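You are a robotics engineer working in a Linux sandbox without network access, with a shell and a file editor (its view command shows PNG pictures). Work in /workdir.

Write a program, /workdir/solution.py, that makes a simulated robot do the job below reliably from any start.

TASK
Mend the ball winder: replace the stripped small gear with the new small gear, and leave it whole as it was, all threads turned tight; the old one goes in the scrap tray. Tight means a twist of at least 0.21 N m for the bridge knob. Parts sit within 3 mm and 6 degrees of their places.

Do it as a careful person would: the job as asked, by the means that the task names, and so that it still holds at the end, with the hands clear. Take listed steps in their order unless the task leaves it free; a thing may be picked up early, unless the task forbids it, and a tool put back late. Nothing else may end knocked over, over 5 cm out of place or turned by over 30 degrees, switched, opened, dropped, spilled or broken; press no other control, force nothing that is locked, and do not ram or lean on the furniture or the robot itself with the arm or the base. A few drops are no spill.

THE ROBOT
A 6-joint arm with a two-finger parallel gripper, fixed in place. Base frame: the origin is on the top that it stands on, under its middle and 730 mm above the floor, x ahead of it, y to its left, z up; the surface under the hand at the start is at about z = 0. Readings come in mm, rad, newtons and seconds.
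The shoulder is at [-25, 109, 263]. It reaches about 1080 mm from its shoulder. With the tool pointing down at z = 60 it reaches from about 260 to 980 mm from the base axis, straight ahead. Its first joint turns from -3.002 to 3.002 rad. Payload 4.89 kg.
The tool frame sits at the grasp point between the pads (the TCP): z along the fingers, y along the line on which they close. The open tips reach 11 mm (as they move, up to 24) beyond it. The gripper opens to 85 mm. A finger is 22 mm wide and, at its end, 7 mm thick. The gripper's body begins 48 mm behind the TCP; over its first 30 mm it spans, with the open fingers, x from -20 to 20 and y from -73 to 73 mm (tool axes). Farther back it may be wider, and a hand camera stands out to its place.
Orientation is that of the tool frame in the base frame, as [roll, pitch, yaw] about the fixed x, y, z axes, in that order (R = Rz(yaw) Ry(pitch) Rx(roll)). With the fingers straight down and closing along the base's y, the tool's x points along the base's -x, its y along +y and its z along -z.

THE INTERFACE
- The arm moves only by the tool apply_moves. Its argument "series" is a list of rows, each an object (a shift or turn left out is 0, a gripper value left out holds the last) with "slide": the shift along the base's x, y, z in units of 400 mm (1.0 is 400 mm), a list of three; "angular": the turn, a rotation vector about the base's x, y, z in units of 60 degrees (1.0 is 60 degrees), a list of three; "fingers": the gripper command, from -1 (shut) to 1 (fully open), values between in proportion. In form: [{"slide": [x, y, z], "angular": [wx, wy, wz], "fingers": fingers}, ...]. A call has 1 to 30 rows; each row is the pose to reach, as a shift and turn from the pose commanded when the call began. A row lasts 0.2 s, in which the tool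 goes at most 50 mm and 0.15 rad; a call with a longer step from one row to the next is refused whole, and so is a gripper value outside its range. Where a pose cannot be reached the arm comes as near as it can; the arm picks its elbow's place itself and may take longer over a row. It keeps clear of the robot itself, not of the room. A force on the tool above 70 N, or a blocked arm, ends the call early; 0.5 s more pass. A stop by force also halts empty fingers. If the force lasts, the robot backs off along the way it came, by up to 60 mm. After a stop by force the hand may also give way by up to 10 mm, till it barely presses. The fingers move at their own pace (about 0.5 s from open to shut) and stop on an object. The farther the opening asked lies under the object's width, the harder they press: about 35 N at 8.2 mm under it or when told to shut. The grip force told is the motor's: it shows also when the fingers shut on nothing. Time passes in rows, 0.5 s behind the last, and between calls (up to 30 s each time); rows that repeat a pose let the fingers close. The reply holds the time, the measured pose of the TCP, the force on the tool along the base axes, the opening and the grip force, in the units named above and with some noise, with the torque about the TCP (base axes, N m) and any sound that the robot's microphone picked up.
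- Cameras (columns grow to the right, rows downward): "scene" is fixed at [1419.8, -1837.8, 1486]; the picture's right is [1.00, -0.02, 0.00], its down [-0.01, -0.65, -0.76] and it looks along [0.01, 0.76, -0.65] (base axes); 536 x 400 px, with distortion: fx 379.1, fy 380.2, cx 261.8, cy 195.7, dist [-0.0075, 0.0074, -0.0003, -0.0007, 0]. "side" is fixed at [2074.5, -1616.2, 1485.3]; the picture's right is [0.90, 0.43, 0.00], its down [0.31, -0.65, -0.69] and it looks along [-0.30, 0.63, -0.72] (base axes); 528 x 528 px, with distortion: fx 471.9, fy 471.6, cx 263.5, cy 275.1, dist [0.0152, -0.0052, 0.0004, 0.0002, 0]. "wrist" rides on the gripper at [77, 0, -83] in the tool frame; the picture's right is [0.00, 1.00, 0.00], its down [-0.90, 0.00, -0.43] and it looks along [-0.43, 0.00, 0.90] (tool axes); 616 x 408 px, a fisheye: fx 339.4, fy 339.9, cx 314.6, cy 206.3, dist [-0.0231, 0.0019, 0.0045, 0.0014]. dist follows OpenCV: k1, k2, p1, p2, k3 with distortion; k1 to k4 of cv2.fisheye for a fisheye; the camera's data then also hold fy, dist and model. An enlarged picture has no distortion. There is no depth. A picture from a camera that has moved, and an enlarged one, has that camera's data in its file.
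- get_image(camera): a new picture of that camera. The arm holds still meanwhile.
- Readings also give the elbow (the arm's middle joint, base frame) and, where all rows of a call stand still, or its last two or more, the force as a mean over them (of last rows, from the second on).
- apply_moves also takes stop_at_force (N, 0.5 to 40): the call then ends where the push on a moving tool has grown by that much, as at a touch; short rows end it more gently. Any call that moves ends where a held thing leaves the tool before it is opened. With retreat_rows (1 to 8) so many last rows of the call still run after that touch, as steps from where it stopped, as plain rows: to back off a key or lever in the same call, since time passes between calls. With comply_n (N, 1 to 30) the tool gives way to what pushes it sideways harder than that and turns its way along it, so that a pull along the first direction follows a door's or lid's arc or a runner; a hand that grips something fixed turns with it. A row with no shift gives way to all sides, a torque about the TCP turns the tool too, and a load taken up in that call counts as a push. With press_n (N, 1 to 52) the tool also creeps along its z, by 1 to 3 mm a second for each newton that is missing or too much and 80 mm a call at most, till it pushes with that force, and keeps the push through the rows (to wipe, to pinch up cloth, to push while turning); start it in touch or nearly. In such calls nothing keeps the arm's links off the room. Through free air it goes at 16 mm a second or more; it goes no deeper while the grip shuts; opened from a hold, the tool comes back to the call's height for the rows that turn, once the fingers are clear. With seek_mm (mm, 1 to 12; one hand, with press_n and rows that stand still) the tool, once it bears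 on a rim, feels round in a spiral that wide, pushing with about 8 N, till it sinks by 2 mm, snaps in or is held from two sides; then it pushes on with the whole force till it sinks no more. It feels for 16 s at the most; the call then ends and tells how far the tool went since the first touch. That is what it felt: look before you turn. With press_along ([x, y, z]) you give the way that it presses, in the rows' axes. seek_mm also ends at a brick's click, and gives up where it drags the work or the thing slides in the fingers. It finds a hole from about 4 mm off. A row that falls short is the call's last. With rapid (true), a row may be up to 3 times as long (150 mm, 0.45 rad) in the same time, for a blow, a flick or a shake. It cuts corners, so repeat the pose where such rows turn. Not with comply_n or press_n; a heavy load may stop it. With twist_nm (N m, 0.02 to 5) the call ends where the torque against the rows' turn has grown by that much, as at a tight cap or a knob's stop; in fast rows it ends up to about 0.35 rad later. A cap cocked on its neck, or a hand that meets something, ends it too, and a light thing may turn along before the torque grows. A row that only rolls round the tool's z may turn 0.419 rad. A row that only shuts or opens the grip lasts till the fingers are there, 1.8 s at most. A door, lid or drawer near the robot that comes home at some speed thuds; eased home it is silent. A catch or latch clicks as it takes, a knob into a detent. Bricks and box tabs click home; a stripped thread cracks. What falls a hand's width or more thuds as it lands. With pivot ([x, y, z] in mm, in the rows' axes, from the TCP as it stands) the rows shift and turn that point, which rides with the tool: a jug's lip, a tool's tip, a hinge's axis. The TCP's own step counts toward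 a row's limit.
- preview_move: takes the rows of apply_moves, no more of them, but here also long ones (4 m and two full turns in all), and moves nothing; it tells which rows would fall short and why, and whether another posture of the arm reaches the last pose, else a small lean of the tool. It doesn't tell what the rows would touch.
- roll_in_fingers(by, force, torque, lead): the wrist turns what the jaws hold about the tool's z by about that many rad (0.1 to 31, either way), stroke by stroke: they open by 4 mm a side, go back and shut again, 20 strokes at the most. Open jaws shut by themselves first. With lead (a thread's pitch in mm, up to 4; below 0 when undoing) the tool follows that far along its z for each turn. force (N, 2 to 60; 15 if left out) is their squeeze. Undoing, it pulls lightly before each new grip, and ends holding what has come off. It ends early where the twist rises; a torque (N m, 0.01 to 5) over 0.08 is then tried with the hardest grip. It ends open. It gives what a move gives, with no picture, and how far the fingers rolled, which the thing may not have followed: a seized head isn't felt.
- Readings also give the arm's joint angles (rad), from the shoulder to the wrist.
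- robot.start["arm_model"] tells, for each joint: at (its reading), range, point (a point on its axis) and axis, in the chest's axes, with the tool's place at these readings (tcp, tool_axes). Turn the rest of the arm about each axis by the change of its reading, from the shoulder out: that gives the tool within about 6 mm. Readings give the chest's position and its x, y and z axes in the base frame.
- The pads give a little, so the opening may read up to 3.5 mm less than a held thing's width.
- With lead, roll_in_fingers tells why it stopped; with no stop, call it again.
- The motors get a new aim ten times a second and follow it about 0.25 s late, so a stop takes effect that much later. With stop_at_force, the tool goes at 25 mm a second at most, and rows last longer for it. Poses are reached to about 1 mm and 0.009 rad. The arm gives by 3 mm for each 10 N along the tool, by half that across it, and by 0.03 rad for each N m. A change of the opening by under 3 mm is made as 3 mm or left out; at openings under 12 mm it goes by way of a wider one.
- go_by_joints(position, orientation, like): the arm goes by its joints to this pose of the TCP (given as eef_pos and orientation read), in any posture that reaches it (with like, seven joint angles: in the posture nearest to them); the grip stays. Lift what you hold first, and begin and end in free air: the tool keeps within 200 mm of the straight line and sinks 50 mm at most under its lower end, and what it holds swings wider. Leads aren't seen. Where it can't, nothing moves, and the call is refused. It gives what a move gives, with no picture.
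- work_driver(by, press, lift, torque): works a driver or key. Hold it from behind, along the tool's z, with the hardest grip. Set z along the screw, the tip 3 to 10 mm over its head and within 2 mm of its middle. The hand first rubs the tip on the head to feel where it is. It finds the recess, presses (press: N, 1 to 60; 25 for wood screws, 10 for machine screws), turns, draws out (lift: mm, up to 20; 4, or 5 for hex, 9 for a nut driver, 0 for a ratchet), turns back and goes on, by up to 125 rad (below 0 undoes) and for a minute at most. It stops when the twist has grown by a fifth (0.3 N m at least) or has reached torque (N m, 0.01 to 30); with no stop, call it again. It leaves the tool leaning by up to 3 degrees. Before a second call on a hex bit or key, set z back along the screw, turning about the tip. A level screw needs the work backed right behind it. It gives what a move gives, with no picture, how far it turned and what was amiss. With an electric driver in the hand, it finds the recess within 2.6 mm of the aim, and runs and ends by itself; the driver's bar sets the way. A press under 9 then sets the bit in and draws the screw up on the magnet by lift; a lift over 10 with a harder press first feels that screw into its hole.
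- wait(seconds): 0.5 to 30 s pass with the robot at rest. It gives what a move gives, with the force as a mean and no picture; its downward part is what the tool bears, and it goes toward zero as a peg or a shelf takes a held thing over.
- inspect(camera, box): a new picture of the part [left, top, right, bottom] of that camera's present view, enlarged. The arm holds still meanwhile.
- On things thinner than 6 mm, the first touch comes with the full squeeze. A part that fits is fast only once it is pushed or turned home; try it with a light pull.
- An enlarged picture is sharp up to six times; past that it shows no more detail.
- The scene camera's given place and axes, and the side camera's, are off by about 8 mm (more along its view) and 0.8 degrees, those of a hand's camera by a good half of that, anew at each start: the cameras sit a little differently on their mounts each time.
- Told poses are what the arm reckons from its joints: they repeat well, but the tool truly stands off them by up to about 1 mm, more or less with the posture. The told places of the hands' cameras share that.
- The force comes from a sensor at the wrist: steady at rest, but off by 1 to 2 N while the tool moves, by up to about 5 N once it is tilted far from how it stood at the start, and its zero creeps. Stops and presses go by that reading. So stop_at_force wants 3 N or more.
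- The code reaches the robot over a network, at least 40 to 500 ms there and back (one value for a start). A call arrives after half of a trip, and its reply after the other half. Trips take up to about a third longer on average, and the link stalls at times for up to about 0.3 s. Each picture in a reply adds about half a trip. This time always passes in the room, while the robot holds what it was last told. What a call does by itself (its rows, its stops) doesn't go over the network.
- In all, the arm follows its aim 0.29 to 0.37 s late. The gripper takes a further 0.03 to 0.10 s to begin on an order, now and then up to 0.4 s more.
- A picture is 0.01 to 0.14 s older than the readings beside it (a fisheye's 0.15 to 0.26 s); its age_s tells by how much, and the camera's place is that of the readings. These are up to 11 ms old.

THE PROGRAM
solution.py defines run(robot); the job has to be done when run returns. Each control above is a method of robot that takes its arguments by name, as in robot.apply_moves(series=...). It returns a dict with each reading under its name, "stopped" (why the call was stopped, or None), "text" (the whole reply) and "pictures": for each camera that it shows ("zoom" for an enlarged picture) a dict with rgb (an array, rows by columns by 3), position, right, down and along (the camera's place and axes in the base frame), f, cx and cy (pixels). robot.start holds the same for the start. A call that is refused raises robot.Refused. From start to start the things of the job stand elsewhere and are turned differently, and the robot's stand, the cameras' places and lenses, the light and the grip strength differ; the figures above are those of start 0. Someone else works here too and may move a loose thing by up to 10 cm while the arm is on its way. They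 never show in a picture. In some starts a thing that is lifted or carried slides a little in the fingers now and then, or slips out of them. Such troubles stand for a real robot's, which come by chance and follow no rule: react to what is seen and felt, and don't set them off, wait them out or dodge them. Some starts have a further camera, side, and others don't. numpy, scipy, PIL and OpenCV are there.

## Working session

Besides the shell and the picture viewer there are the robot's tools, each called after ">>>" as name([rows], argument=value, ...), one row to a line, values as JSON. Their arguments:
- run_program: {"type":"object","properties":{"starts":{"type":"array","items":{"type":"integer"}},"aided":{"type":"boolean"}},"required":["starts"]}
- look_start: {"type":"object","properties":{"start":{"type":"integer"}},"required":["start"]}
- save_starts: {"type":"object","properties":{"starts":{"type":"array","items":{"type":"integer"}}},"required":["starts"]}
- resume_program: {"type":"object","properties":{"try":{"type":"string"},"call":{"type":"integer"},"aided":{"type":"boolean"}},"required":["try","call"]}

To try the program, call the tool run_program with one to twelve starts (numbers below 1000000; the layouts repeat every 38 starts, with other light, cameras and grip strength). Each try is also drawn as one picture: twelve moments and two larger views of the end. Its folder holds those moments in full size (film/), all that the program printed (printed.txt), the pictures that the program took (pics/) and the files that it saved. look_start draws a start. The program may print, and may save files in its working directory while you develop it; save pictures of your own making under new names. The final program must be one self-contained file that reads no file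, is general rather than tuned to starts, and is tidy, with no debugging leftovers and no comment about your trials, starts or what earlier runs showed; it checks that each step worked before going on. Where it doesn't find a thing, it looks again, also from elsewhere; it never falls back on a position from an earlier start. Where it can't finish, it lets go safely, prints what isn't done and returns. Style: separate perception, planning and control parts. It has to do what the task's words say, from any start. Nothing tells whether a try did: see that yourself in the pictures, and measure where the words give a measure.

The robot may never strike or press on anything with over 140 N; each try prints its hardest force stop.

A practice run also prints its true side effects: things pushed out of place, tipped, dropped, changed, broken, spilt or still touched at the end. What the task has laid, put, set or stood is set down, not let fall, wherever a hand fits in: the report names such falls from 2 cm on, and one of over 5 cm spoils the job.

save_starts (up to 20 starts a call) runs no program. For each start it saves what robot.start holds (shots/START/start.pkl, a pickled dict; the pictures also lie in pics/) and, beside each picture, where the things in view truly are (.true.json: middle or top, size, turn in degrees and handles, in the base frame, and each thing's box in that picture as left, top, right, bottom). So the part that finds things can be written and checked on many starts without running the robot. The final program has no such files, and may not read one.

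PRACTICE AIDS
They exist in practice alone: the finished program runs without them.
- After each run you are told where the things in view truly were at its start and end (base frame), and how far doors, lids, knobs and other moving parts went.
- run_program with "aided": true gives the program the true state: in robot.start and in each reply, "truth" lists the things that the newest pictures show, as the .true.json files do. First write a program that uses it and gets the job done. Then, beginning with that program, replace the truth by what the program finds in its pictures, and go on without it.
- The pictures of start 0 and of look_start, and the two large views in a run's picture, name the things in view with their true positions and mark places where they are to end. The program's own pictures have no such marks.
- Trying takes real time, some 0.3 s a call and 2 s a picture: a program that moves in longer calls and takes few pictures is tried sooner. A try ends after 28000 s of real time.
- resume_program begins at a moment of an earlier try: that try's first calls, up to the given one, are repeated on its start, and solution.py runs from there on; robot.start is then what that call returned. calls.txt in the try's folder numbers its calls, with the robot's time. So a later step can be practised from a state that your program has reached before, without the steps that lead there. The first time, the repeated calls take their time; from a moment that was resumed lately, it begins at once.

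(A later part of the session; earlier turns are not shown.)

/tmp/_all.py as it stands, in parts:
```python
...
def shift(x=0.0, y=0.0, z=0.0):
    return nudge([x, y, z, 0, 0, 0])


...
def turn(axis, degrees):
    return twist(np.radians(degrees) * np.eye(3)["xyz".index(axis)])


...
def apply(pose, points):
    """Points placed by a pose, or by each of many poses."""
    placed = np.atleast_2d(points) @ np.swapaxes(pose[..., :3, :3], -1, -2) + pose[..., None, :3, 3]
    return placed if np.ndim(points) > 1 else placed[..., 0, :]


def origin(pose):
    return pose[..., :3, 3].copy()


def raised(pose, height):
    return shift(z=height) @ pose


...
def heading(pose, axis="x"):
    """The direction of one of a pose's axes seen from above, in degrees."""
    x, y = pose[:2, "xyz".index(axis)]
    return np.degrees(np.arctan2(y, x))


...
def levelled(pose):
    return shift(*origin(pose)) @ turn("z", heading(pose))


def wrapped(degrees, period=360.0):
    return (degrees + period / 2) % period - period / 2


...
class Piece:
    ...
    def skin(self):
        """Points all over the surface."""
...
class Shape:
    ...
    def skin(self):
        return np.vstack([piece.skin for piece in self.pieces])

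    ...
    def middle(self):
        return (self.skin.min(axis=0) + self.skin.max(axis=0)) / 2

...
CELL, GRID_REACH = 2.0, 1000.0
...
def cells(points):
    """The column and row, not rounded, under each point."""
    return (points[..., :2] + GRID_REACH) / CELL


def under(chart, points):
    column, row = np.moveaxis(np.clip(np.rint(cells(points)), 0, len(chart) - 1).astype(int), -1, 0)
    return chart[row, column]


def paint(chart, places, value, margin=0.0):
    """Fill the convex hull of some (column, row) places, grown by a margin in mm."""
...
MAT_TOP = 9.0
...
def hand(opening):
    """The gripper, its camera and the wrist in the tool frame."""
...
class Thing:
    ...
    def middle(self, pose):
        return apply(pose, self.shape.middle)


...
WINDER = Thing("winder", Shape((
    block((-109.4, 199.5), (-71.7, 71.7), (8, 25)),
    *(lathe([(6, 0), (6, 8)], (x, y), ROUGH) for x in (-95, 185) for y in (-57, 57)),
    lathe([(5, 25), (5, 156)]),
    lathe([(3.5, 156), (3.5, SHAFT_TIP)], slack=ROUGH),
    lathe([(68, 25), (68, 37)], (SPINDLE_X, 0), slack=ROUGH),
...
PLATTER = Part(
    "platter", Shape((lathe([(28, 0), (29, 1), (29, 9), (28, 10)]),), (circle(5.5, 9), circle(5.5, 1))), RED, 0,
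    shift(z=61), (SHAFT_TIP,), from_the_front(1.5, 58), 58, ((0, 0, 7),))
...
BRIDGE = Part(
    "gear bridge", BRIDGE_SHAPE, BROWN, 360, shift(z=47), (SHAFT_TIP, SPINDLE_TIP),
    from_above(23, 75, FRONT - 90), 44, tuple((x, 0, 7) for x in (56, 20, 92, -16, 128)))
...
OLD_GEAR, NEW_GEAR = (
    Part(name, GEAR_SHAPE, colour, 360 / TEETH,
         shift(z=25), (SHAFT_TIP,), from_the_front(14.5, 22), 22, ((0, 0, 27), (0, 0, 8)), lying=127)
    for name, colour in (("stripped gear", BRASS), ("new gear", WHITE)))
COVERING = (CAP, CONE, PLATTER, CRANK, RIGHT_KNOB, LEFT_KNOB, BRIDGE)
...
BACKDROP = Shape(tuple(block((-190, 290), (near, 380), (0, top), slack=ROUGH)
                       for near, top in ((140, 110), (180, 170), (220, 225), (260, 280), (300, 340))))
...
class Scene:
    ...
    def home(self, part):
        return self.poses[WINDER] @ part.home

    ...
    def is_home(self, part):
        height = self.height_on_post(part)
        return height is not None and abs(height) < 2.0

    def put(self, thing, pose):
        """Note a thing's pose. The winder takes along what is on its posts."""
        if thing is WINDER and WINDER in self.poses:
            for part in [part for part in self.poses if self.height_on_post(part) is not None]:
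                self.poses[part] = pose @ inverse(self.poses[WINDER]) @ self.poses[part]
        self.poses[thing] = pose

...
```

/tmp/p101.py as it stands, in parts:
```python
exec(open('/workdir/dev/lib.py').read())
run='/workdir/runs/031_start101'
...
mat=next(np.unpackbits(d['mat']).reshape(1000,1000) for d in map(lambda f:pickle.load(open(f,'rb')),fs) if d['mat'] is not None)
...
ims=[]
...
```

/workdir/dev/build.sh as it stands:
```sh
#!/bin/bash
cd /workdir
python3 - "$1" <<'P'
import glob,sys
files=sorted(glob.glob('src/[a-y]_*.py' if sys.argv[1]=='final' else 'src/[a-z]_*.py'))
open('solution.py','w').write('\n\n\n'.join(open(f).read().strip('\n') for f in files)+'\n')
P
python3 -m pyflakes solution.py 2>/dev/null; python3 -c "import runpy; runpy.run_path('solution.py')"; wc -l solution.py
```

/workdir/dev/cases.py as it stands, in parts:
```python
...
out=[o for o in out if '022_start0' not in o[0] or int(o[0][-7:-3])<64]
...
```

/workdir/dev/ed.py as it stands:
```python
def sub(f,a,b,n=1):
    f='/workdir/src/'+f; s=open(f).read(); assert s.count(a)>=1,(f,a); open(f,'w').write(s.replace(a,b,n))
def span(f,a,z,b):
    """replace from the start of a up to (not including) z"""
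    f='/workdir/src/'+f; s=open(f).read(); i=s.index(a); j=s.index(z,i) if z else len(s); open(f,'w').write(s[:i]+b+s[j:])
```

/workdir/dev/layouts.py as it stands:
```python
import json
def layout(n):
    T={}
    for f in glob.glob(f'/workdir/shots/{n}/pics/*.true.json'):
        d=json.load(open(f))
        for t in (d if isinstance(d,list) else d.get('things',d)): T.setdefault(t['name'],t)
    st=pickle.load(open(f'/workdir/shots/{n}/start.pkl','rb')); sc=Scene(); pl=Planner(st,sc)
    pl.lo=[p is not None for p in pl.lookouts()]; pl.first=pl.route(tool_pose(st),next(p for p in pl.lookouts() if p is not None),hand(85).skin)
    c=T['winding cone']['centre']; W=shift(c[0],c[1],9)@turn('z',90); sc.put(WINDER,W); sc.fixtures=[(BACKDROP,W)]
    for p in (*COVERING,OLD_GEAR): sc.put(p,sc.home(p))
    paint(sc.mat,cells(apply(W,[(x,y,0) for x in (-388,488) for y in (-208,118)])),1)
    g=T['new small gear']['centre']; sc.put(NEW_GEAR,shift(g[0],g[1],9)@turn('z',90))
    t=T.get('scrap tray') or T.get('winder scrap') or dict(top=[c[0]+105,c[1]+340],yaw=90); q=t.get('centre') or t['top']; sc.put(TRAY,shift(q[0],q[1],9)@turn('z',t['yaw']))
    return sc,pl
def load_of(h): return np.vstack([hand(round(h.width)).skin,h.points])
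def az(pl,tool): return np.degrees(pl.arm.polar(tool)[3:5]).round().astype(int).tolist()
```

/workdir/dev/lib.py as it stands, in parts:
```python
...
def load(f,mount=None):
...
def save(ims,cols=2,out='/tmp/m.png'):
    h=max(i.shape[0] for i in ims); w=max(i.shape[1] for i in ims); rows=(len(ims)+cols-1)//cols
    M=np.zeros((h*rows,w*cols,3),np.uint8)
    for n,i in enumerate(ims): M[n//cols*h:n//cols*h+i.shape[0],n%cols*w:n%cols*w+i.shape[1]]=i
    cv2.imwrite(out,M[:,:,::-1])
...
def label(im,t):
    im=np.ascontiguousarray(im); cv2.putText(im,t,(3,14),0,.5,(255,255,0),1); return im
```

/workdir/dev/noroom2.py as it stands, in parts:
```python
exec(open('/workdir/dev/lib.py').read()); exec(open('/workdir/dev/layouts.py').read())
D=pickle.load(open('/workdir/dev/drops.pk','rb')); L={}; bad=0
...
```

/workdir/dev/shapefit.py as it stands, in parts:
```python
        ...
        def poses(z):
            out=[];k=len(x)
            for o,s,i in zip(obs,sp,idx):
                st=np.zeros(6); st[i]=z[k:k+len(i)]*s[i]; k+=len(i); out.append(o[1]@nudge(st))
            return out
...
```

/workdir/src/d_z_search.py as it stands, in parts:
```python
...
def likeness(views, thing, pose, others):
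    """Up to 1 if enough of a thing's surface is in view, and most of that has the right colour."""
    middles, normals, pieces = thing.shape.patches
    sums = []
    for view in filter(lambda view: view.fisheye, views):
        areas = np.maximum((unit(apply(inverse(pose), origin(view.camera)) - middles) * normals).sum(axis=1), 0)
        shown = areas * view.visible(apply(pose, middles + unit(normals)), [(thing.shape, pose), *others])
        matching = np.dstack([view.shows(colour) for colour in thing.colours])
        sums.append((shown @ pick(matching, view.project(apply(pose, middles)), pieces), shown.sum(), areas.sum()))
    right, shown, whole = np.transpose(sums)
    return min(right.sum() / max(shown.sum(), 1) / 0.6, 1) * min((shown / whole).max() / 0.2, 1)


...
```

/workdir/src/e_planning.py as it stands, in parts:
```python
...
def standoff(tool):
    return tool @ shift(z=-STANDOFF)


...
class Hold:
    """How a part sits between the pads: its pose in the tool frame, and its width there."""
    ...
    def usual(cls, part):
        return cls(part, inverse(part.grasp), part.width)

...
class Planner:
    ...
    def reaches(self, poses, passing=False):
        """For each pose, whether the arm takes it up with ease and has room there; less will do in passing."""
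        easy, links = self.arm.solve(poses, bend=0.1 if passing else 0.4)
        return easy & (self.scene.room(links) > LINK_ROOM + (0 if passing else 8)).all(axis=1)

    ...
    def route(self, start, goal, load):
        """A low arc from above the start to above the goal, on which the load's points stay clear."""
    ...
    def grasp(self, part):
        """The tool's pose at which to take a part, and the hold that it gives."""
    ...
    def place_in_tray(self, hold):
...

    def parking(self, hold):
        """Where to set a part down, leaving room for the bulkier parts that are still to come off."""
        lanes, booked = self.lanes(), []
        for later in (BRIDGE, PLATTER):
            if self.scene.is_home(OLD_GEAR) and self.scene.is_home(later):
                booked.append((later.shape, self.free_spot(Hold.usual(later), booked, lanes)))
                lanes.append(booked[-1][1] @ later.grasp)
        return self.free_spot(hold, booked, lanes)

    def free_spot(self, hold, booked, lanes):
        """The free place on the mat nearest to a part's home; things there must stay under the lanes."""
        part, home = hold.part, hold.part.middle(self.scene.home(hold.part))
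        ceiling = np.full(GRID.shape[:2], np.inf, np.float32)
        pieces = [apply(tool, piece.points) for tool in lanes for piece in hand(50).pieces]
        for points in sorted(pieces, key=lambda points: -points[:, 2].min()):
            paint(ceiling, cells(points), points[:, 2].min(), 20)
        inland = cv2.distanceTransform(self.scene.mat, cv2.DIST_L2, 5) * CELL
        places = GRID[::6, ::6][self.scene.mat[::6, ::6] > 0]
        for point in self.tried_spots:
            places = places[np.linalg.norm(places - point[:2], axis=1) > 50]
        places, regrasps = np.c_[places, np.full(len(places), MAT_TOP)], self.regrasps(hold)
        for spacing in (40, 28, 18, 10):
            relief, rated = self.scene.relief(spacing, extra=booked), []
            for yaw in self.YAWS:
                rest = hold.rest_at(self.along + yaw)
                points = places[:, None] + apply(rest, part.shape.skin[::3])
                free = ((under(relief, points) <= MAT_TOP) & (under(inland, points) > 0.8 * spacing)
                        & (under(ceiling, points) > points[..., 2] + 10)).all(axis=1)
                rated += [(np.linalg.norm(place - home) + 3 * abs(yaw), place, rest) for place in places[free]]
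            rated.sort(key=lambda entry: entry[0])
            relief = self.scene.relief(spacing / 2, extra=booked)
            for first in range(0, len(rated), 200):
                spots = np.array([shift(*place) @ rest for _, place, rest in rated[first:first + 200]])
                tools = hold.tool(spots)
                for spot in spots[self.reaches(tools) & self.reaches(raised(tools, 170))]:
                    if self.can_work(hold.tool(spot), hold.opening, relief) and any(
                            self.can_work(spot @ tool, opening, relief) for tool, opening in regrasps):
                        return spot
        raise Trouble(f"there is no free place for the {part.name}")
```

```bash
cd /workdir; python3 - <<'E'
exec(open('dev/ed.py').read())
span('e_planning.py','    def parking(self, hold):','    def free_spot','''    def parking(self, hold):
        """Where to set a part down; if that can be, it leaves room for the work and the bulky parts still to come."""
        lanes, booked = self.lanes(), []
        for later in (BRIDGE, PLATTER):
            with suppress(Trouble):
                if self.scene.is_home(OLD_GEAR) and self.scene.is_home(later):
                    booked.append((later.shape, self.free_spot(Hold.usual(later), booked, lanes)))
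                    lanes.append(booked[-1][1] @ later.grasp)
        with suppress(Trouble):
            return self.free_spot(hold, booked, lanes)
        return self.free_spot(hold, [], [])

''')
sub('e_planning.py','''                free = ((under(relief, points) <= MAT_TOP) & (under(inland, points) > 0.8 * spacing)
''','''                free = ((under(relief, points) <= MAT_TOP) & ((under(inland, points) > 0.8 * spacing) | may_overhang)
''')
sub('e_planning.py','''        for spacing in (40, 28, 18, 10):
''','''        skin = part.shape.skin[::3]
        may_overhang = np.linalg.norm(skin - part.shape.middle, axis=1) > 105
        for spacing in (40, 28, 18, 10):
''')
sub('e_planning.py',"apply(rest, part.shape.skin[::3])","apply(rest, skin)")
sub('e_planning.py',"self.reaches(raised(tools, 170))","self.reaches(raised(tools, 120))")
sub('d_z_search.py',"min((shown / whole).max() / 0.2, 1)","min((shown / np.maximum(whole, 1)).max() / 0.2, 1)")
E
cat > dev/stress.py <<'E'
# stress.py SEED N : random layouts with noise; the whole plan with its routes
exec(open('/workdir/dev/lib.py').read()); exec(open('/workdir/dev/layouts.py').read())
rng=np.random.default_rng(int(sys.argv[1])); ims=[]
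def jit(T,mm=0.7,deg=0.3): return shift(*rng.normal(0,mm,2),0)@T@turn('z',rng.normal(0,deg))
_fs=Planner.free_spot
def fs(s,hold,booked,lanes):
    try: return _fs(s,hold,booked,lanes)
    except Trouble: out.append('NOSPOT '+hold.part.name); raise
Planner.free_spot=fs
for k in range(int(sys.argv[2])):
    n=int(rng.integers(38)); sc,pl=layout(n); t0=time.time(); out=[]
    W=sc.poses[WINDER]; sc.mat[:]=0; sc.fixtures=[(BACKDROP,jit(W,3))]
    paint(sc.mat,cells(apply(W,[(x,y,0) for x in (-383,483) for y in (-205,109)])),1)
    if k%2:
        relief=sc.relief(5,without=[NEW_GEAR]); inland=cv2.distanceTransform(sc.mat,cv2.DIST_L2,5)*CELL
        while True:
            a=rng.uniform(0,6.3); g=shift(*rng.uniform(40,100)*np.array([np.cos(a),np.sin(a),0]))@sc.poses[NEW_GEAR]
            P=apply(g,NEW_GEAR.shape.skin)
            if under(relief,P).max()<=9 and under(inland,P).min()>0: break
        sc.put(NEW_GEAR,g)
    sc.put(NEW_GEAR,sc.poses[NEW_GEAR]@turn('z',rng.uniform(0,360))); g=origin(sc.poses[NEW_GEAR])[:2].round()
    try:
        at=pl.first[-1]
        for p in COVERING:
            sc.put(WINDER,jit(W)); h=Hold.usual(p); a=h.tool(raised(sc.home(p),p.tips[0]+15-p.home[2,3]))
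            pl.route(at,standoff(pl.grasp(p)[0]),hand(h.opening).skin)
            del sc.poses[p]
            spot=pl.parking(h); at=h.tool(raised(spot,18))
            pl.route(a,at,load_of(h)); pl.route(at,a,load_of(h))
            sc.put(p,jit(levelled(spot))); at=standoff(h.tool(spot))
            if p in (BRIDGE,PLATTER): out.append((*p.middle(spot)[:2].round().astype(int).tolist(),round(wrapped(heading(spot)-90))))
        p=OLD_GEAR; h=Hold.usual(OLD_GEAR); a=h.tool(raised(sc.home(OLD_GEAR),157)); pl.route(at,standoff(pl.grasp(p)[0]),hand(h.opening).skin); del sc.poses[OLD_GEAR]
        place=pl.place_in_tray(h); pl.route(a,standoff(h.tool(raised(place,40))),load_of(h)); sc.put(OLD_GEAR,place)
        at=standoff(h.tool(place))
        for p in (NEW_GEAR,*COVERING[::-1]):
            tool,h=pl.grasp(p); pl.route(at,standoff(tool),hand(h.opening).skin)
            if not h.is_usual: out.append('PINCH '+p.name)
            if p is NEW_GEAR: R=sc.relief()[490:960,530:770].T
            del sc.poses[p]
            if not h.is_usual: pl.parking(h); h=Hold.usual(p)
            at=h.tool(raised(sc.home(p),p.tips[0]+15-p.home[2,3])@turn('z',130*(p.joint=='screws'))); pl.route(raised(tool,15),at,load_of(h)); sc.put(p,sc.home(p))
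    except Trouble as e: out.append((e,p.name)); R=sc.relief()[490:960,530:770].T
    print(k,n,origin(W)[:2],g,'%.0fs'%(time.time()-t0),out,flush=True)
    ims.append(label(cv2.applyColorMap(np.uint8(np.clip(np.sqrt(R)*22,0,255)),cv2.COLORMAP_VIRIDIS)[:,:,::-1],str(k))); pickle.dump(ims,open(f'/tmp/stress{sys.argv[1]}.pk','wb'))
E
export OMP_NUM_THREADS=1; python3 /tmp/p101.py; (timeout 540 python3 dev/stress.py 1 60 > /tmp/s1.txt 2>&1 &  timeout 540 python3 dev/stress.py 2 60 > /tmp/s2.txt 2>&1; wait); cat /tmp/s1.txt /tmp/s2.txt | wc -l; grep -hE 'Trouble|NOSPOT|PINCH|Error' /tmp/s[12].txt; head -14 /tmp/s1.txt
```

```text
50 gear bridge [295.98  85.12   9.  ] 49.969189259897696
50 platter [260. 188.   9.] 89.9691892598977
69 gear bridge [295.97  85.13   9.  ] 49.950095151796006
69 platter [260. 188.   9.] 89.95009515179602
88 gear bridge [296.   85.1   9. ] 49.99687008828001
93
3 4 [265. 430.] [292. 249.] 14s [(392, 236, 0), (404, 452, 0), 'PINCH left bridge knob']
36 11 [265. 380.] [389. 429.] 14s [(260, 188, 0), (416, 212, 0), 'PINCH right bridge knob']
28 20 [265. 430.] [300. 234.] 14s [(404, 236, 0), (404, 452, 0), 'PINCH left bridge knob']
31 33 [265. 430.] [403. 477.] 11s [(260, 236, 0), (416, 260, 0), 'PINCH left bridge knob']
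0 17 [265. 480.] [434. 471.] 8s [(260, 284, 0), (404, 260, 0)]
1 19 [265. 430.] [277. 201.] 11s [(368, 248, 0), (404, 464, 0)]
2 23 [265. 430.] [431. 384.] 10s [(224, 236, 0), (320, 200, -40)]
3 4 [265. 430.] [292. 249.] 14s [(392, 236, 0), (404, 452, 0), 'PINCH left bridge knob']
4 14 [215. 480.] [321. 190.] 9s [(272, 296, 0), (356, 500, -1)]
5 1 [265. 430.] [431. 220.] 9s [(248, 236, 0), (404, 464, 0)]
6 33 [265. 430.] [423. 425.] 10s [(260, 236, 0), (416, 212, 0)]
7 6 [265. 480.] [305. 196.] 10s [(320, 296, 0), (404, 548, 0)]
8 27 [265. 430.] [425. 350.] 10s [(392, 140, 0), (296, 200, -65)]
9 14 [215. 480.] [357. 153.] 9s [(272, 296, 0), (356, 512, 0)]
10 36 [265. 430.] [402. 194.] 13s [(260, 236, 0), (404, 476, 0)]
11 15 [265. 430.] [417. 335.] 11s [(224, 140, 0), (320, 200, 65)]
12 7 [265. 380.] [391. 114.] 12s [(260, 188, 0), (404, 428, 0)]
13 32 [265. 430.] [372. 304.] 12s [(404, 632, 0), (320, 176, -65)]
```

```bash
cd /workdir; sed -i 's/self.reaches(raised(tools, 120))/self.reaches(raised(tools, 140))/' src/e_planning.py; export OMP_NUM_THREADS=1; python3 /tmp/p101.py; (timeout 560 python3 dev/stress.py 1 60 > /tmp/s1.txt 2>&1 &  timeout 560 python3 dev/stress.py 2 60 > /tmp/s2.txt 2>&1; wait); cat /tmp/s1.txt /tmp/s2.txt | wc -l; grep -hE 'Trouble|NOSPOT|PINCH|Error' /tmp/s[12].txt; python3 - <<'E'
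exec(open('/workdir/dev/lib.py').read())
ims=pickle.load(open('/tmp/stress1.pk','rb')); save([cv2.resize(i,None,fx=.66,fy=.66,interpolation=cv2.INTER_AREA) for i in ims[:16]],4)
E
```

```text
50 gear bridge [319.98  85.12   9.  ] 49.969189259897696
50 platter [260. 188.   9.] 89.9691892598977
69 gear bridge [319.97  85.13   9.  ] 49.950095151796006
69 platter [260. 188.   9.] 89.95009515179602
88 gear bridge [320.   85.1   9. ] 49.99687008828001
90
36 11 [265. 380.] [389. 429.] 17s [(260, 188, 0), (404, 212, 0), 'PINCH right bridge knob']
```

View /tmp/m.png

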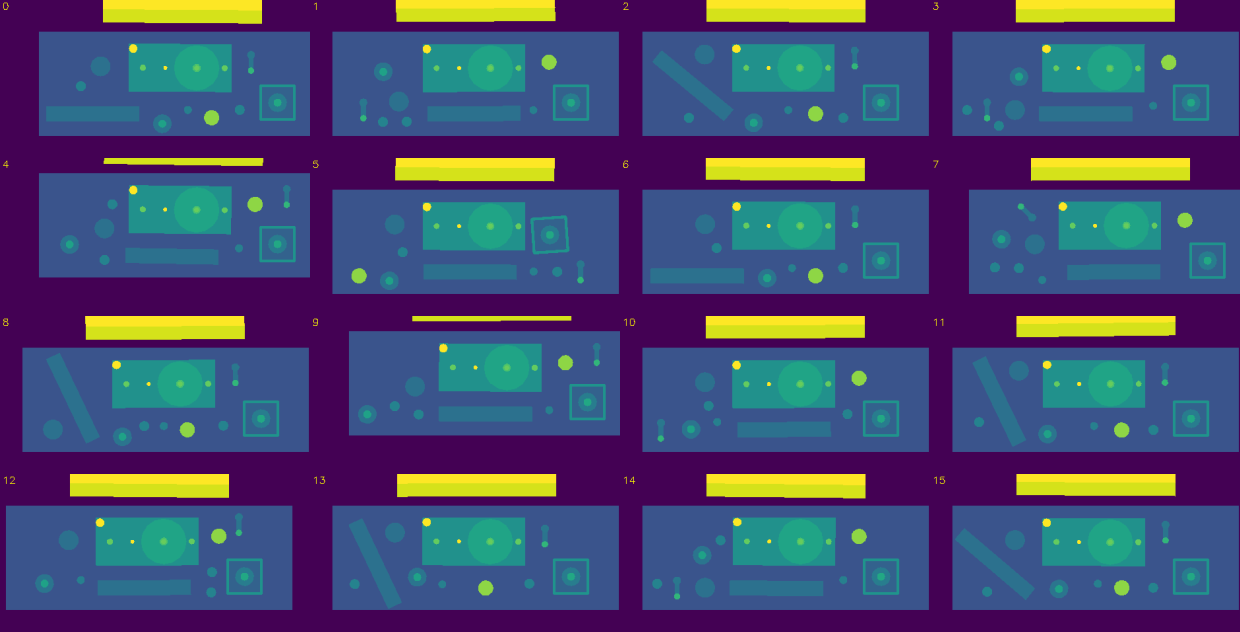

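```bash
cd /workdir; dev/build.sh; grep -vE '^\S+ \S+ +\. ' runs/031_start5005/log.txt | grep -nE 'bridge' | grep 'gear bridge' | cut -c1-170 | sed -n '1,30p'
```

```text
1923 solution.py
126:[345 780s] TAKE gear bridge 
127:[345 780s]   grasp gear bridge [264.8 505.5  79.2] [-89.9   0. ] w 44 rest lean 0 usual
129:[347 785s]   onpost v_0347 gear bridge 0.91 [0.4 0.1 0.7 0.  0.  0. ] at [265.4 487.   61.4] err [0.4 1.  0.4] yaw 90.1/90.0 lean 0.0/0
130:[351 791s]   sight v_0351 gear bridge 0.90 moved [ 0.  -0.4 -0.3] at [265.5 486.5  61.1] err [0.5 0.5 0.1] yaw 90.1/90.0 lean 0.0/0
131:[356 802s]   inhand v_0356 gear bridge 0.94 slid [ 0.   1.2 -0.  -0.  -0.1 -0.1] at [266.1 485.2 196.9] err [ 1.1  0.2 -0.1] yaw 90.1/90.0 lean 0.0/1
132:[356 802s] PARK gear bridge
133:[356 802s]   spot gear bridge [391.9 604.    9.3] lean 0 hand [89.9  0. ]
134:[359 810s]   inhand v_0359 gear bridge 0.97 slid [-0.1 -0.8 -0.3 -0.1  0.1 -0. ] at [393.2 548.6  32. ] err [-0.8  0.6 -0. ] yaw -90.2/-90.0 lean 0.1/1
135:[364 819s]   sight v_0364 gear bridge 1.00 moved [ 0.7 -0.5 -0.3] at [392.9 547.5  13.7] err [-0.1  0.5 -0.3] yaw -89.8/-90.0 lean 0.0/0
163:[410 921s] TAKE gear bridge 
164:[410 921s]   grasp gear bridge [392.9 528.5  31.7] [90.2  0. ] w 44 rest lean 0 usual
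165:[412 926s]   sight v_0412 gear bridge 1.00 moved [-0.2  0.3 -0.2] at [392.7 547.8  13.6] err [-0.3  0.8 -0.4] yaw -89.8/-90.0 lean 0.0/0
166:[416 932s]   sight v_0416 gear bridge 0.72 moved [-0.2 -0.1  0.2] at [392.7 547.8  13.8] err [-1.3 78.8 -0.2] yaw -89.5/-90.0 lean 0.0/0
167:[416 932s]   SEARCH v_0416 2 gear bridge 1.00 at [393.4 469.6  13.9] err [-0.6  0.6 -0.1] yaw -89.5/-90.0 lean 0.0/0
168:[417 937s]   grasp gear bridge [392.7 547.8  28.7] [-89.8   0. ] w 44.0 rest lean 0 PINCH
169:[419 943s]   sight v_0419 gear bridge 0.61 moved [ 0.5 -0.2 -0.1] at [393.4 547.6  13.5] err [-0.6 78.6 -0.5] yaw -89.5/-90.0 lean 0.0/0
170:[419 943s]   SEARCH v_0419 1 gear bridge 0.88 at [394.1 468.2  13.3] err [ 0.1 -0.8 -0.7] yaw -89.5/-90.0 lean 0.0/0
171:[419 943s] FIND gear bridge 
172:[421 949s]   SEARCH v_0421 1 gear bridge 0.99 at [393.7 469.1  13.7] err [-0.3  0.1 -0.3] yaw -89.4/-90.0 lean 1.5/0
173:[421 949s] EXAMINE gear bridge at [393.7 469.1  13.7] err [-0.3  0.1 -0.3] yaw -89.4/-90.0 lean 1.5/0
174:[433 969s]   SEARCH v_0433 8 gear bridge 0.91 at [393.9 469.5  14. ] err [-0.1  0.5 -0. ] yaw -89.4/-90.0 lean 0.0/0
175:[433 969s]   grasp gear bridge [394.  450.5  32. ] [90.6  0. ] w 44 rest lean 0 usual
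176:[435 983s]   sight v_0435 gear bridge 1.00 moved [-0.1 -0.1 -0.3] at [393.7 469.4  13.7] err [-0.3  0.4 -0.3] yaw -89.5/-90.0 lean 0.0/0
177:[439 989s]   sight v_0439 gear bridge 1.00 moved [-0.2 -0.   0.2] at [393.6 469.3  13.9] err [-0.4  0.3 -0.1] yaw -89.4/-90.0 lean 0.0/0
178:[444 995s]   inhand v_0444 gear bridge 0.99 slid [-0.3 -0.4 -0.1 -0.   0.  -0. ] at [393.4 469.4  28.4] err [-0.6  0.4 -0.6] yaw -89.4/-89.0 lean 0.2/0
179:[444 995s] PUT_ON gear bridge
180:[447 1002s]   inhand v_0447 gear bridge 0.93 slid [-0.1  0.6 -0.  -0.  -0.1 -0.1] at [266.2 486.3 196.6] err [0.2 0.3 0.6] yaw 90.3/90.0 lean 0.1/0
182:[451 1010s]   inhand v_0451 gear bridge 0.94 slid [-0.1  0.3 -0.3 -0.  -0.   0.1] at [265.4 486.3 100.6] err [0.4 0.3 0.6] yaw 89.8/90.0 lean 0.1/0
184:[452 1012s] SLIDE_ON 2.0 gear bridge
186:[458 1026s]   onpost v_0458 gear bridge 0.88 [-0.5 -0.1  0.9  0.   0.   0.1] at [265.8 485.6  61.4] err [ 0.8 -1.4  0.4] yaw 90.3/90.0 lean 0.0/0
```

>>> run_program(starts=[101,137,141,129,146,125], aided=true)

```text
start 101: the program ran to its end; ended at 1276 s after 591 calls; force stops 0; side effects: none; picture: runs/032_start101/film.png
truly, at the start (base frame, mm): wooden gear middle [265.0, 475.0, 58.0], turned 90.0 degrees; new small gear middle [415.0, 317.0, 27.0], turned -45.0 degrees; gear bridge middle [265.0, 436.0, 61.0], turned 90.0 degrees; platter middle [265.0, 380.0, 75.0], turned 90.0 degrees; winding cone middle [265.0, 380.0, 122.0], turned 90.0 degrees; bridge knob middle [265.0, 312.0, 75.0], turned 90.0 degrees; bridge knob middle [265.0, 560.0, 75.0], turned 90.0 degrees; winder crank middle [288.0, 475.0, 95.0], turned 90.0 degrees; end cap middle [265.0, 380.0, 174.0], turned 90.0 degrees; stripped small gear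 middle [265.0, 380.0, 52.0], turned 90.0 degrees; winder scrap top [370.0, 720.0, 13.0], turned 90.0 degrees; ball winder leaflet middle [7.0, 430.0, 213.0], turned 90.0 degrees
truly, at the end (base frame, mm): wooden gear middle [262.0, 475.0, 58.0], turned 90.0 degrees; new small gear middle [261.0, 380.0, 52.0], turned -41.0 degrees; gear bridge middle [261.0, 436.0, 61.0], turned 90.0 degrees; platter middle [261.0, 379.0, 75.0], turned 87.0 degrees; winding cone middle [261.0, 379.0, 122.0], turned 90.0 degrees; bridge knob middle [261.0, 312.0, 75.0], turned 109.0 degrees; bridge knob middle [262.0, 560.0, 75.0], turned 127.0 degrees; winder crank middle [285.0, 475.0, 95.0], turned 90.0 degrees; end cap middle [261.0, 380.0, 174.0], turned 89.0 degrees; stripped small gear middle [371.0, 721.0, 31.0], turned 75.0 degrees; winder scrap top [371.0, 721.0, 13.0], turned 90.0 degrees; ball winder base middle [262.0, 425.0, 93.0], turned 90.0 degrees; ball winder kit board middle [311.0, 431.0, 5.0], turned 90.0 degrees; ball winder leaflet middle [7.0, 430.0, 213.0], turned 90.0 degrees; scrap tray middle [371.0, 721.0, 23.0], turned 90.0 degrees
The winder is mended.

start 137: the program ran to its end; ended at 1316 s after 594 calls; force stops 0; side effects: none; picture: runs/032_start137/film.png
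truly, at the start (base frame, mm): wooden gear middle [265.0, 525.0, 58.0], turned 90.0 degrees; new small gear middle [431.0, 384.0, 27.0], turned 71.0 degrees; gear bridge middle [265.0, 486.0, 61.0], turned 90.0 degrees; platter middle [265.0, 430.0, 75.0], turned 90.0 degrees; winding cone middle [265.0, 430.0, 122.0], turned 90.0 degrees; bridge knob middle [265.0, 362.0, 75.0], turned 90.0 degrees; bridge knob middle [265.0, 610.0, 75.0], turned 90.0 degrees; winder crank middle [288.0, 525.0, 95.0], turned 90.0 degrees; end cap middle [265.0, 430.0, 174.0], turned 90.0 degrees; stripped small gear middle [265.0, 430.0, 52.0], turned 90.0 degrees; winder scrap top [370.0, 770.0, 13.0], turned 90.0 degrees; ball winder leaflet middle [7.0, 480.0, 213.0], turned 90.0 degrees
truly, at the end (base frame, mm): wooden gear middle [263.0, 524.0, 58.0], turned 90.0 degrees; new small gear middle [263.0, 429.0, 52.0], turned 73.0 degrees; gear bridge middle [263.0, 484.0, 61.0], turned 89.0 degrees; platter middle [263.0, 429.0, 75.0], turned 89.0 degrees; winding cone middle [263.0, 429.0, 122.0], turned 90.0 degrees; bridge knob middle [263.0, 361.0, 75.0], turned 127.0 degrees; bridge knob middle [264.0, 609.0, 75.0], turned 112.0 degrees; winder crank middle [286.0, 524.0, 95.0], turned 90.0 degrees; end cap middle [263.0, 429.0, 174.0], turned 89.0 degrees; stripped small gear middle [372.0, 771.0, 31.0], turned 50.0 degrees; winder scrap top [371.0, 771.0, 13.0], turned 90.0 degrees; ball winder base middle [263.0, 474.0, 93.0], turned 90.0 degrees; ball winder kit board middle [311.0, 481.0, 5.0], turned 90.0 degrees; ball winder leaflet middle [7.0, 480.0, 213.0], turned 90.0 degrees; scrap tray middle [371.0, 771.0, 23.0], turned 90.0 degrees
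The winder is mended.

start 141: the program ran to its end; ended at 672 s after 276 calls; force stops 0; side effects: none; picture: runs/032_start141/film.png
truly, at the start (base frame, mm): wooden gear middle [265.0, 525.0, 58.0], turned 90.0 degrees; new small gear middle [425.0, 350.0, 27.0], turned -168.0 degrees; gear bridge middle [265.0, 486.0, 61.0], turned 90.0 degrees; platter middle [265.0, 430.0, 75.0], turned 90.0 degrees; winding cone middle [265.0, 430.0, 122.0], turned 90.0 degrees; bridge knob middle [265.0, 362.0, 75.0], turned 90.0 degrees; winder crank middle [288.0, 525.0, 95.0], turned 90.0 degrees; end cap middle [265.0, 430.0, 174.0], turned 90.0 degrees; stripped small gear middle [265.0, 430.0, 52.0], turned 90.0 degrees; ball winder leaflet middle [11.0, 479.0, 213.0], turned 90.0 degrees
truly, at the end (base frame, mm): wooden gear middle [265.0, 525.0, 58.0], turned 90.0 degrees; new small gear middle [419.0, 264.0, 27.0], turned -167.0 degrees; gear bridge middle [332.0, 249.0, 37.0], turned -1.0 degrees; platter middle [404.0, 140.0, 14.0], turned 89.0 degrees; winding cone middle [404.0, 560.0, 51.0], turned 90.0 degrees; bridge knob middle [380.0, 416.0, 18.0], turned 47.0 degrees; bridge knob middle [404.0, 656.0, 18.0], turned 106.0 degrees; winder crank middle [237.0, 692.0, 33.0], turned 90.0 degrees; end cap middle [391.0, 476.0, 17.0], turned 90.0 degrees; stripped small gear middle [265.0, 430.0, 52.0], turned 90.0 degrees; winder scrap top [370.0, 770.0, 13.0], turned 90.0 degrees; ball winder base middle [265.0, 475.0, 93.0], turned 90.0 degrees; ball winder kit board middle [310.0, 480.0, 5.0], turned 90.0 degrees; ball winder leaflet middle [11.0, 479.0, 213.0], turned 90.0 degrees; scrap tray middle [370.0, 770.0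, 23.0], turned 90.0 degrees
gear bridge: the hand met something on its way
gear bridge: the hand met something on its way
gear bridge: there is no free place for the gear bridge
gear bridge: there is no free place for the gear bridge
gear bridge: there is no free place for the gear bridge
gear bridge: there is no free place for the gear bridge
gear bridge: there is no free place for the gear bridge
gear bridge: there is no free place for the gear bridge
gear bridge: there is no free place for the gear bridge
gear bridge: there is no free place for the gear bridge
Stopped, because the gear bridge could not be moved. Not done: take off the gear bridge, scrap the stripped gear, put on the new gear, put on the gear bridge, put on the left bridge knob, put on the right bridge knob, put on the crank, put on the platter, put on the winding cone, put on the end cap.

start 129: the program ran to its end; ended at 1381 s after 674 calls; force stops 0; side effects: none; picture: runs/032_start129/film.png
truly, at the start (base frame, mm): wooden gear middle [265.0, 525.0, 58.0], turned 90.0 degrees; new small gear middle [462.0, 250.0, 27.0], turned 110.0 degrees; gear bridge middle [265.0, 486.0, 61.0], turned 90.0 degrees; platter middle [265.0, 430.0, 75.0], turned 90.0 degrees; winding cone middle [265.0, 430.0, 122.0], turned 90.0 degrees; bridge knob middle [265.0, 362.0, 75.0], turned 90.0 degrees; bridge knob middle [265.0, 610.0, 75.0], turned 90.0 degrees; winder crank middle [288.0, 525.0, 95.0], turned 90.0 degrees; end cap middle [265.0, 430.0, 174.0], turned 90.0 degrees; stripped small gear middle [265.0, 430.0, 52.0], turned 90.0 degrees; winder scrap top [370.0, 770.0, 13.0], turned 90.0 degrees; ball winder base middle [265.0, 475.0, 93.0], turned 90.0 degrees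; ball winder kit board middle [310.0, 480.0, 5.0], turned 90.0 degrees
truly, at the end (base frame, mm): wooden gear middle [265.0, 524.0, 58.0], turned 90.0 degrees; new small gear middle [264.0, 429.0, 52.0], turned 106.0 degrees; gear bridge middle [264.0, 485.0, 61.0], turned 90.0 degrees; platter middle [264.0, 429.0, 75.0], turned 89.0 degrees; winding cone middle [264.0, 429.0, 122.0], turned 91.0 degrees; bridge knob middle [264.0, 361.0, 75.0], turned -134.0 degrees; bridge knob middle [265.0, 609.0, 75.0], turned 127.0 degrees; winder crank middle [288.0, 524.0, 95.0], turned 90.0 degrees; end cap middle [264.0, 429.0, 174.0], turned 91.0 degrees; stripped small gear middle [371.0, 769.0, 31.0], turned 50.0 degrees; winder scrap top [371.0, 770.0, 13.0], turned 90.0 degrees; ball winder base middle [264.0, 474.0, 93.0], turned 90.0 degrees; ball winder kit board middle [311.0, 480.0, 5.0], turned 90.0 degrees; ball winder leaflet middle [7.0, 480.0, 213.0], turned 90.0 degrees; scrap tray middle [371.0, 770.0, 23.0], turned 90.0 degrees
right bridge knob: it slipped from the fingers
left bridge knob: it has to be set down and taken anew
The winder is mended.

start 146: the program ran to its end; ended at 1516 s after 694 calls; force stops 0; side effects: none; picture: runs/032_start146/film.png
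truly, at the start (base frame, mm): wooden gear middle [265.0, 525.0, 58.0], turned 90.0 degrees; new small gear middle [437.0, 317.0, 27.0], turned 156.0 degrees; gear bridge middle [265.0, 486.0, 61.0], turned 90.0 degrees; platter middle [265.0, 430.0, 75.0], turned 90.0 degrees; winding cone middle [265.0, 430.0, 122.0], turned 90.0 degrees; bridge knob middle [265.0, 362.0, 75.0], turned 90.0 degrees; bridge knob middle [265.0, 610.0, 75.0], turned 90.0 degrees; winder crank middle [288.0, 525.0, 95.0], turned 90.0 degrees; end cap middle [265.0, 430.0, 174.0], turned 90.0 degrees; stripped small gear middle [265.0, 430.0, 52.0], turned 90.0 degrees; winder scrap top [370.0, 770.0, 13.0], turned 90.0 degrees
truly, at the end (base frame, mm): wooden gear middle [263.0, 521.0, 58.0], turned 89.0 degrees; new small gear middle [262.0, 426.0, 52.0], turned 150.0 degrees; gear bridge middle [263.0, 483.0, 61.0], turned 89.0 degrees; platter middle [262.0, 426.0, 75.0], turned 80.0 degrees; winding cone middle [262.0, 426.0, 122.0], turned 81.0 degrees; bridge knob middle [261.0, 359.0, 75.0], turned 126.0 degrees; bridge knob middle [265.0, 607.0, 75.0], turned 87.0 degrees; winder crank middle [286.0, 521.0, 95.0], turned 89.0 degrees; end cap middle [262.0, 427.0, 174.0], turned 90.0 degrees; stripped small gear middle [372.0, 770.0, 31.0], turned 50.0 degrees; winder scrap top [371.0, 770.0, 13.0], turned 90.0 degrees; ball winder base middle [263.0, 472.0, 93.0], turned 89.0 degrees; ball winder kit board middle [311.0, 480.0, 5.0], turned 90.0 degrees; ball winder leaflet middle [7.0, 480.0, 213.0], turned 90.0 degrees; scrap tray middle [371.0, 770.0, 23.0], turned 90.0 degrees
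platter: it slipped from the fingers
platter: the arm finds no way there
winding cone: it slipped from the fingers
winding cone: it slipped from the fingers
The winder is mended.

start 125: the program ran to its end; ended at 1236 s after 592 calls; force stops 0; side effects: none; picture: runs/032_start125/film.png
truly, at the start (base frame, mm): wooden gear middle [265.0, 475.0, 58.0], turned 90.0 degrees; new small gear middle [389.0, 429.0, 27.0], turned -47.0 degrees; gear bridge middle [265.0, 436.0, 61.0], turned 90.0 degrees; platter middle [265.0, 380.0, 75.0], turned 90.0 degrees; winding cone middle [265.0, 380.0, 122.0], turned 90.0 degrees; bridge knob middle [265.0, 312.0, 75.0], turned 90.0 degrees; bridge knob middle [265.0, 560.0, 75.0], turned 90.0 degrees; winder crank middle [288.0, 475.0, 95.0], turned 90.0 degrees; end cap middle [265.0, 380.0, 174.0], turned 90.0 degrees; stripped small gear middle [265.0, 380.0, 52.0], turned 90.0 degrees; winder scrap top [370.0, 720.0, 13.0], turned 90.0 degrees; ball winder kit board middle [310.0, 430.0, 5.0], turned 90.0 degrees; ball winder base middle [265.0, 425.0, 93.0], turned 90.0 degrees
truly, at the end (base frame, mm): wooden gear middle [264.0, 475.0, 58.0], turned 90.0 degrees; new small gear middle [264.0, 380.0, 52.0], turned -41.0 degrees; gear bridge middle [264.0, 436.0, 61.0], turned 90.0 degrees; platter middle [264.0, 380.0, 75.0], turned 90.0 degrees; winding cone middle [264.0, 380.0, 122.0], turned 89.0 degrees; bridge knob middle [263.0, 312.0, 75.0], turned 178.0 degrees; bridge knob middle [265.0, 560.0, 75.0], turned 177.0 degrees; winder crank middle [287.0, 474.0, 95.0], turned 89.0 degrees; end cap middle [264.0, 380.0, 174.0], turned 90.0 degrees; stripped small gear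 middle [371.0, 720.0, 31.0], turned 75.0 degrees; winder scrap top [371.0, 720.0, 13.0], turned 90.0 degrees; ball winder base middle [264.0, 425.0, 93.0], turned 90.0 degrees; ball winder kit board middle [311.0, 430.0, 5.0], turned 90.0 degrees; ball winder leaflet middle [5.0, 431.0, 213.0], turned 90.0 degrees; scrap tray middle [371.0, 720.0, 23.0], turned 90.0 degrees
The winder is mended.
```

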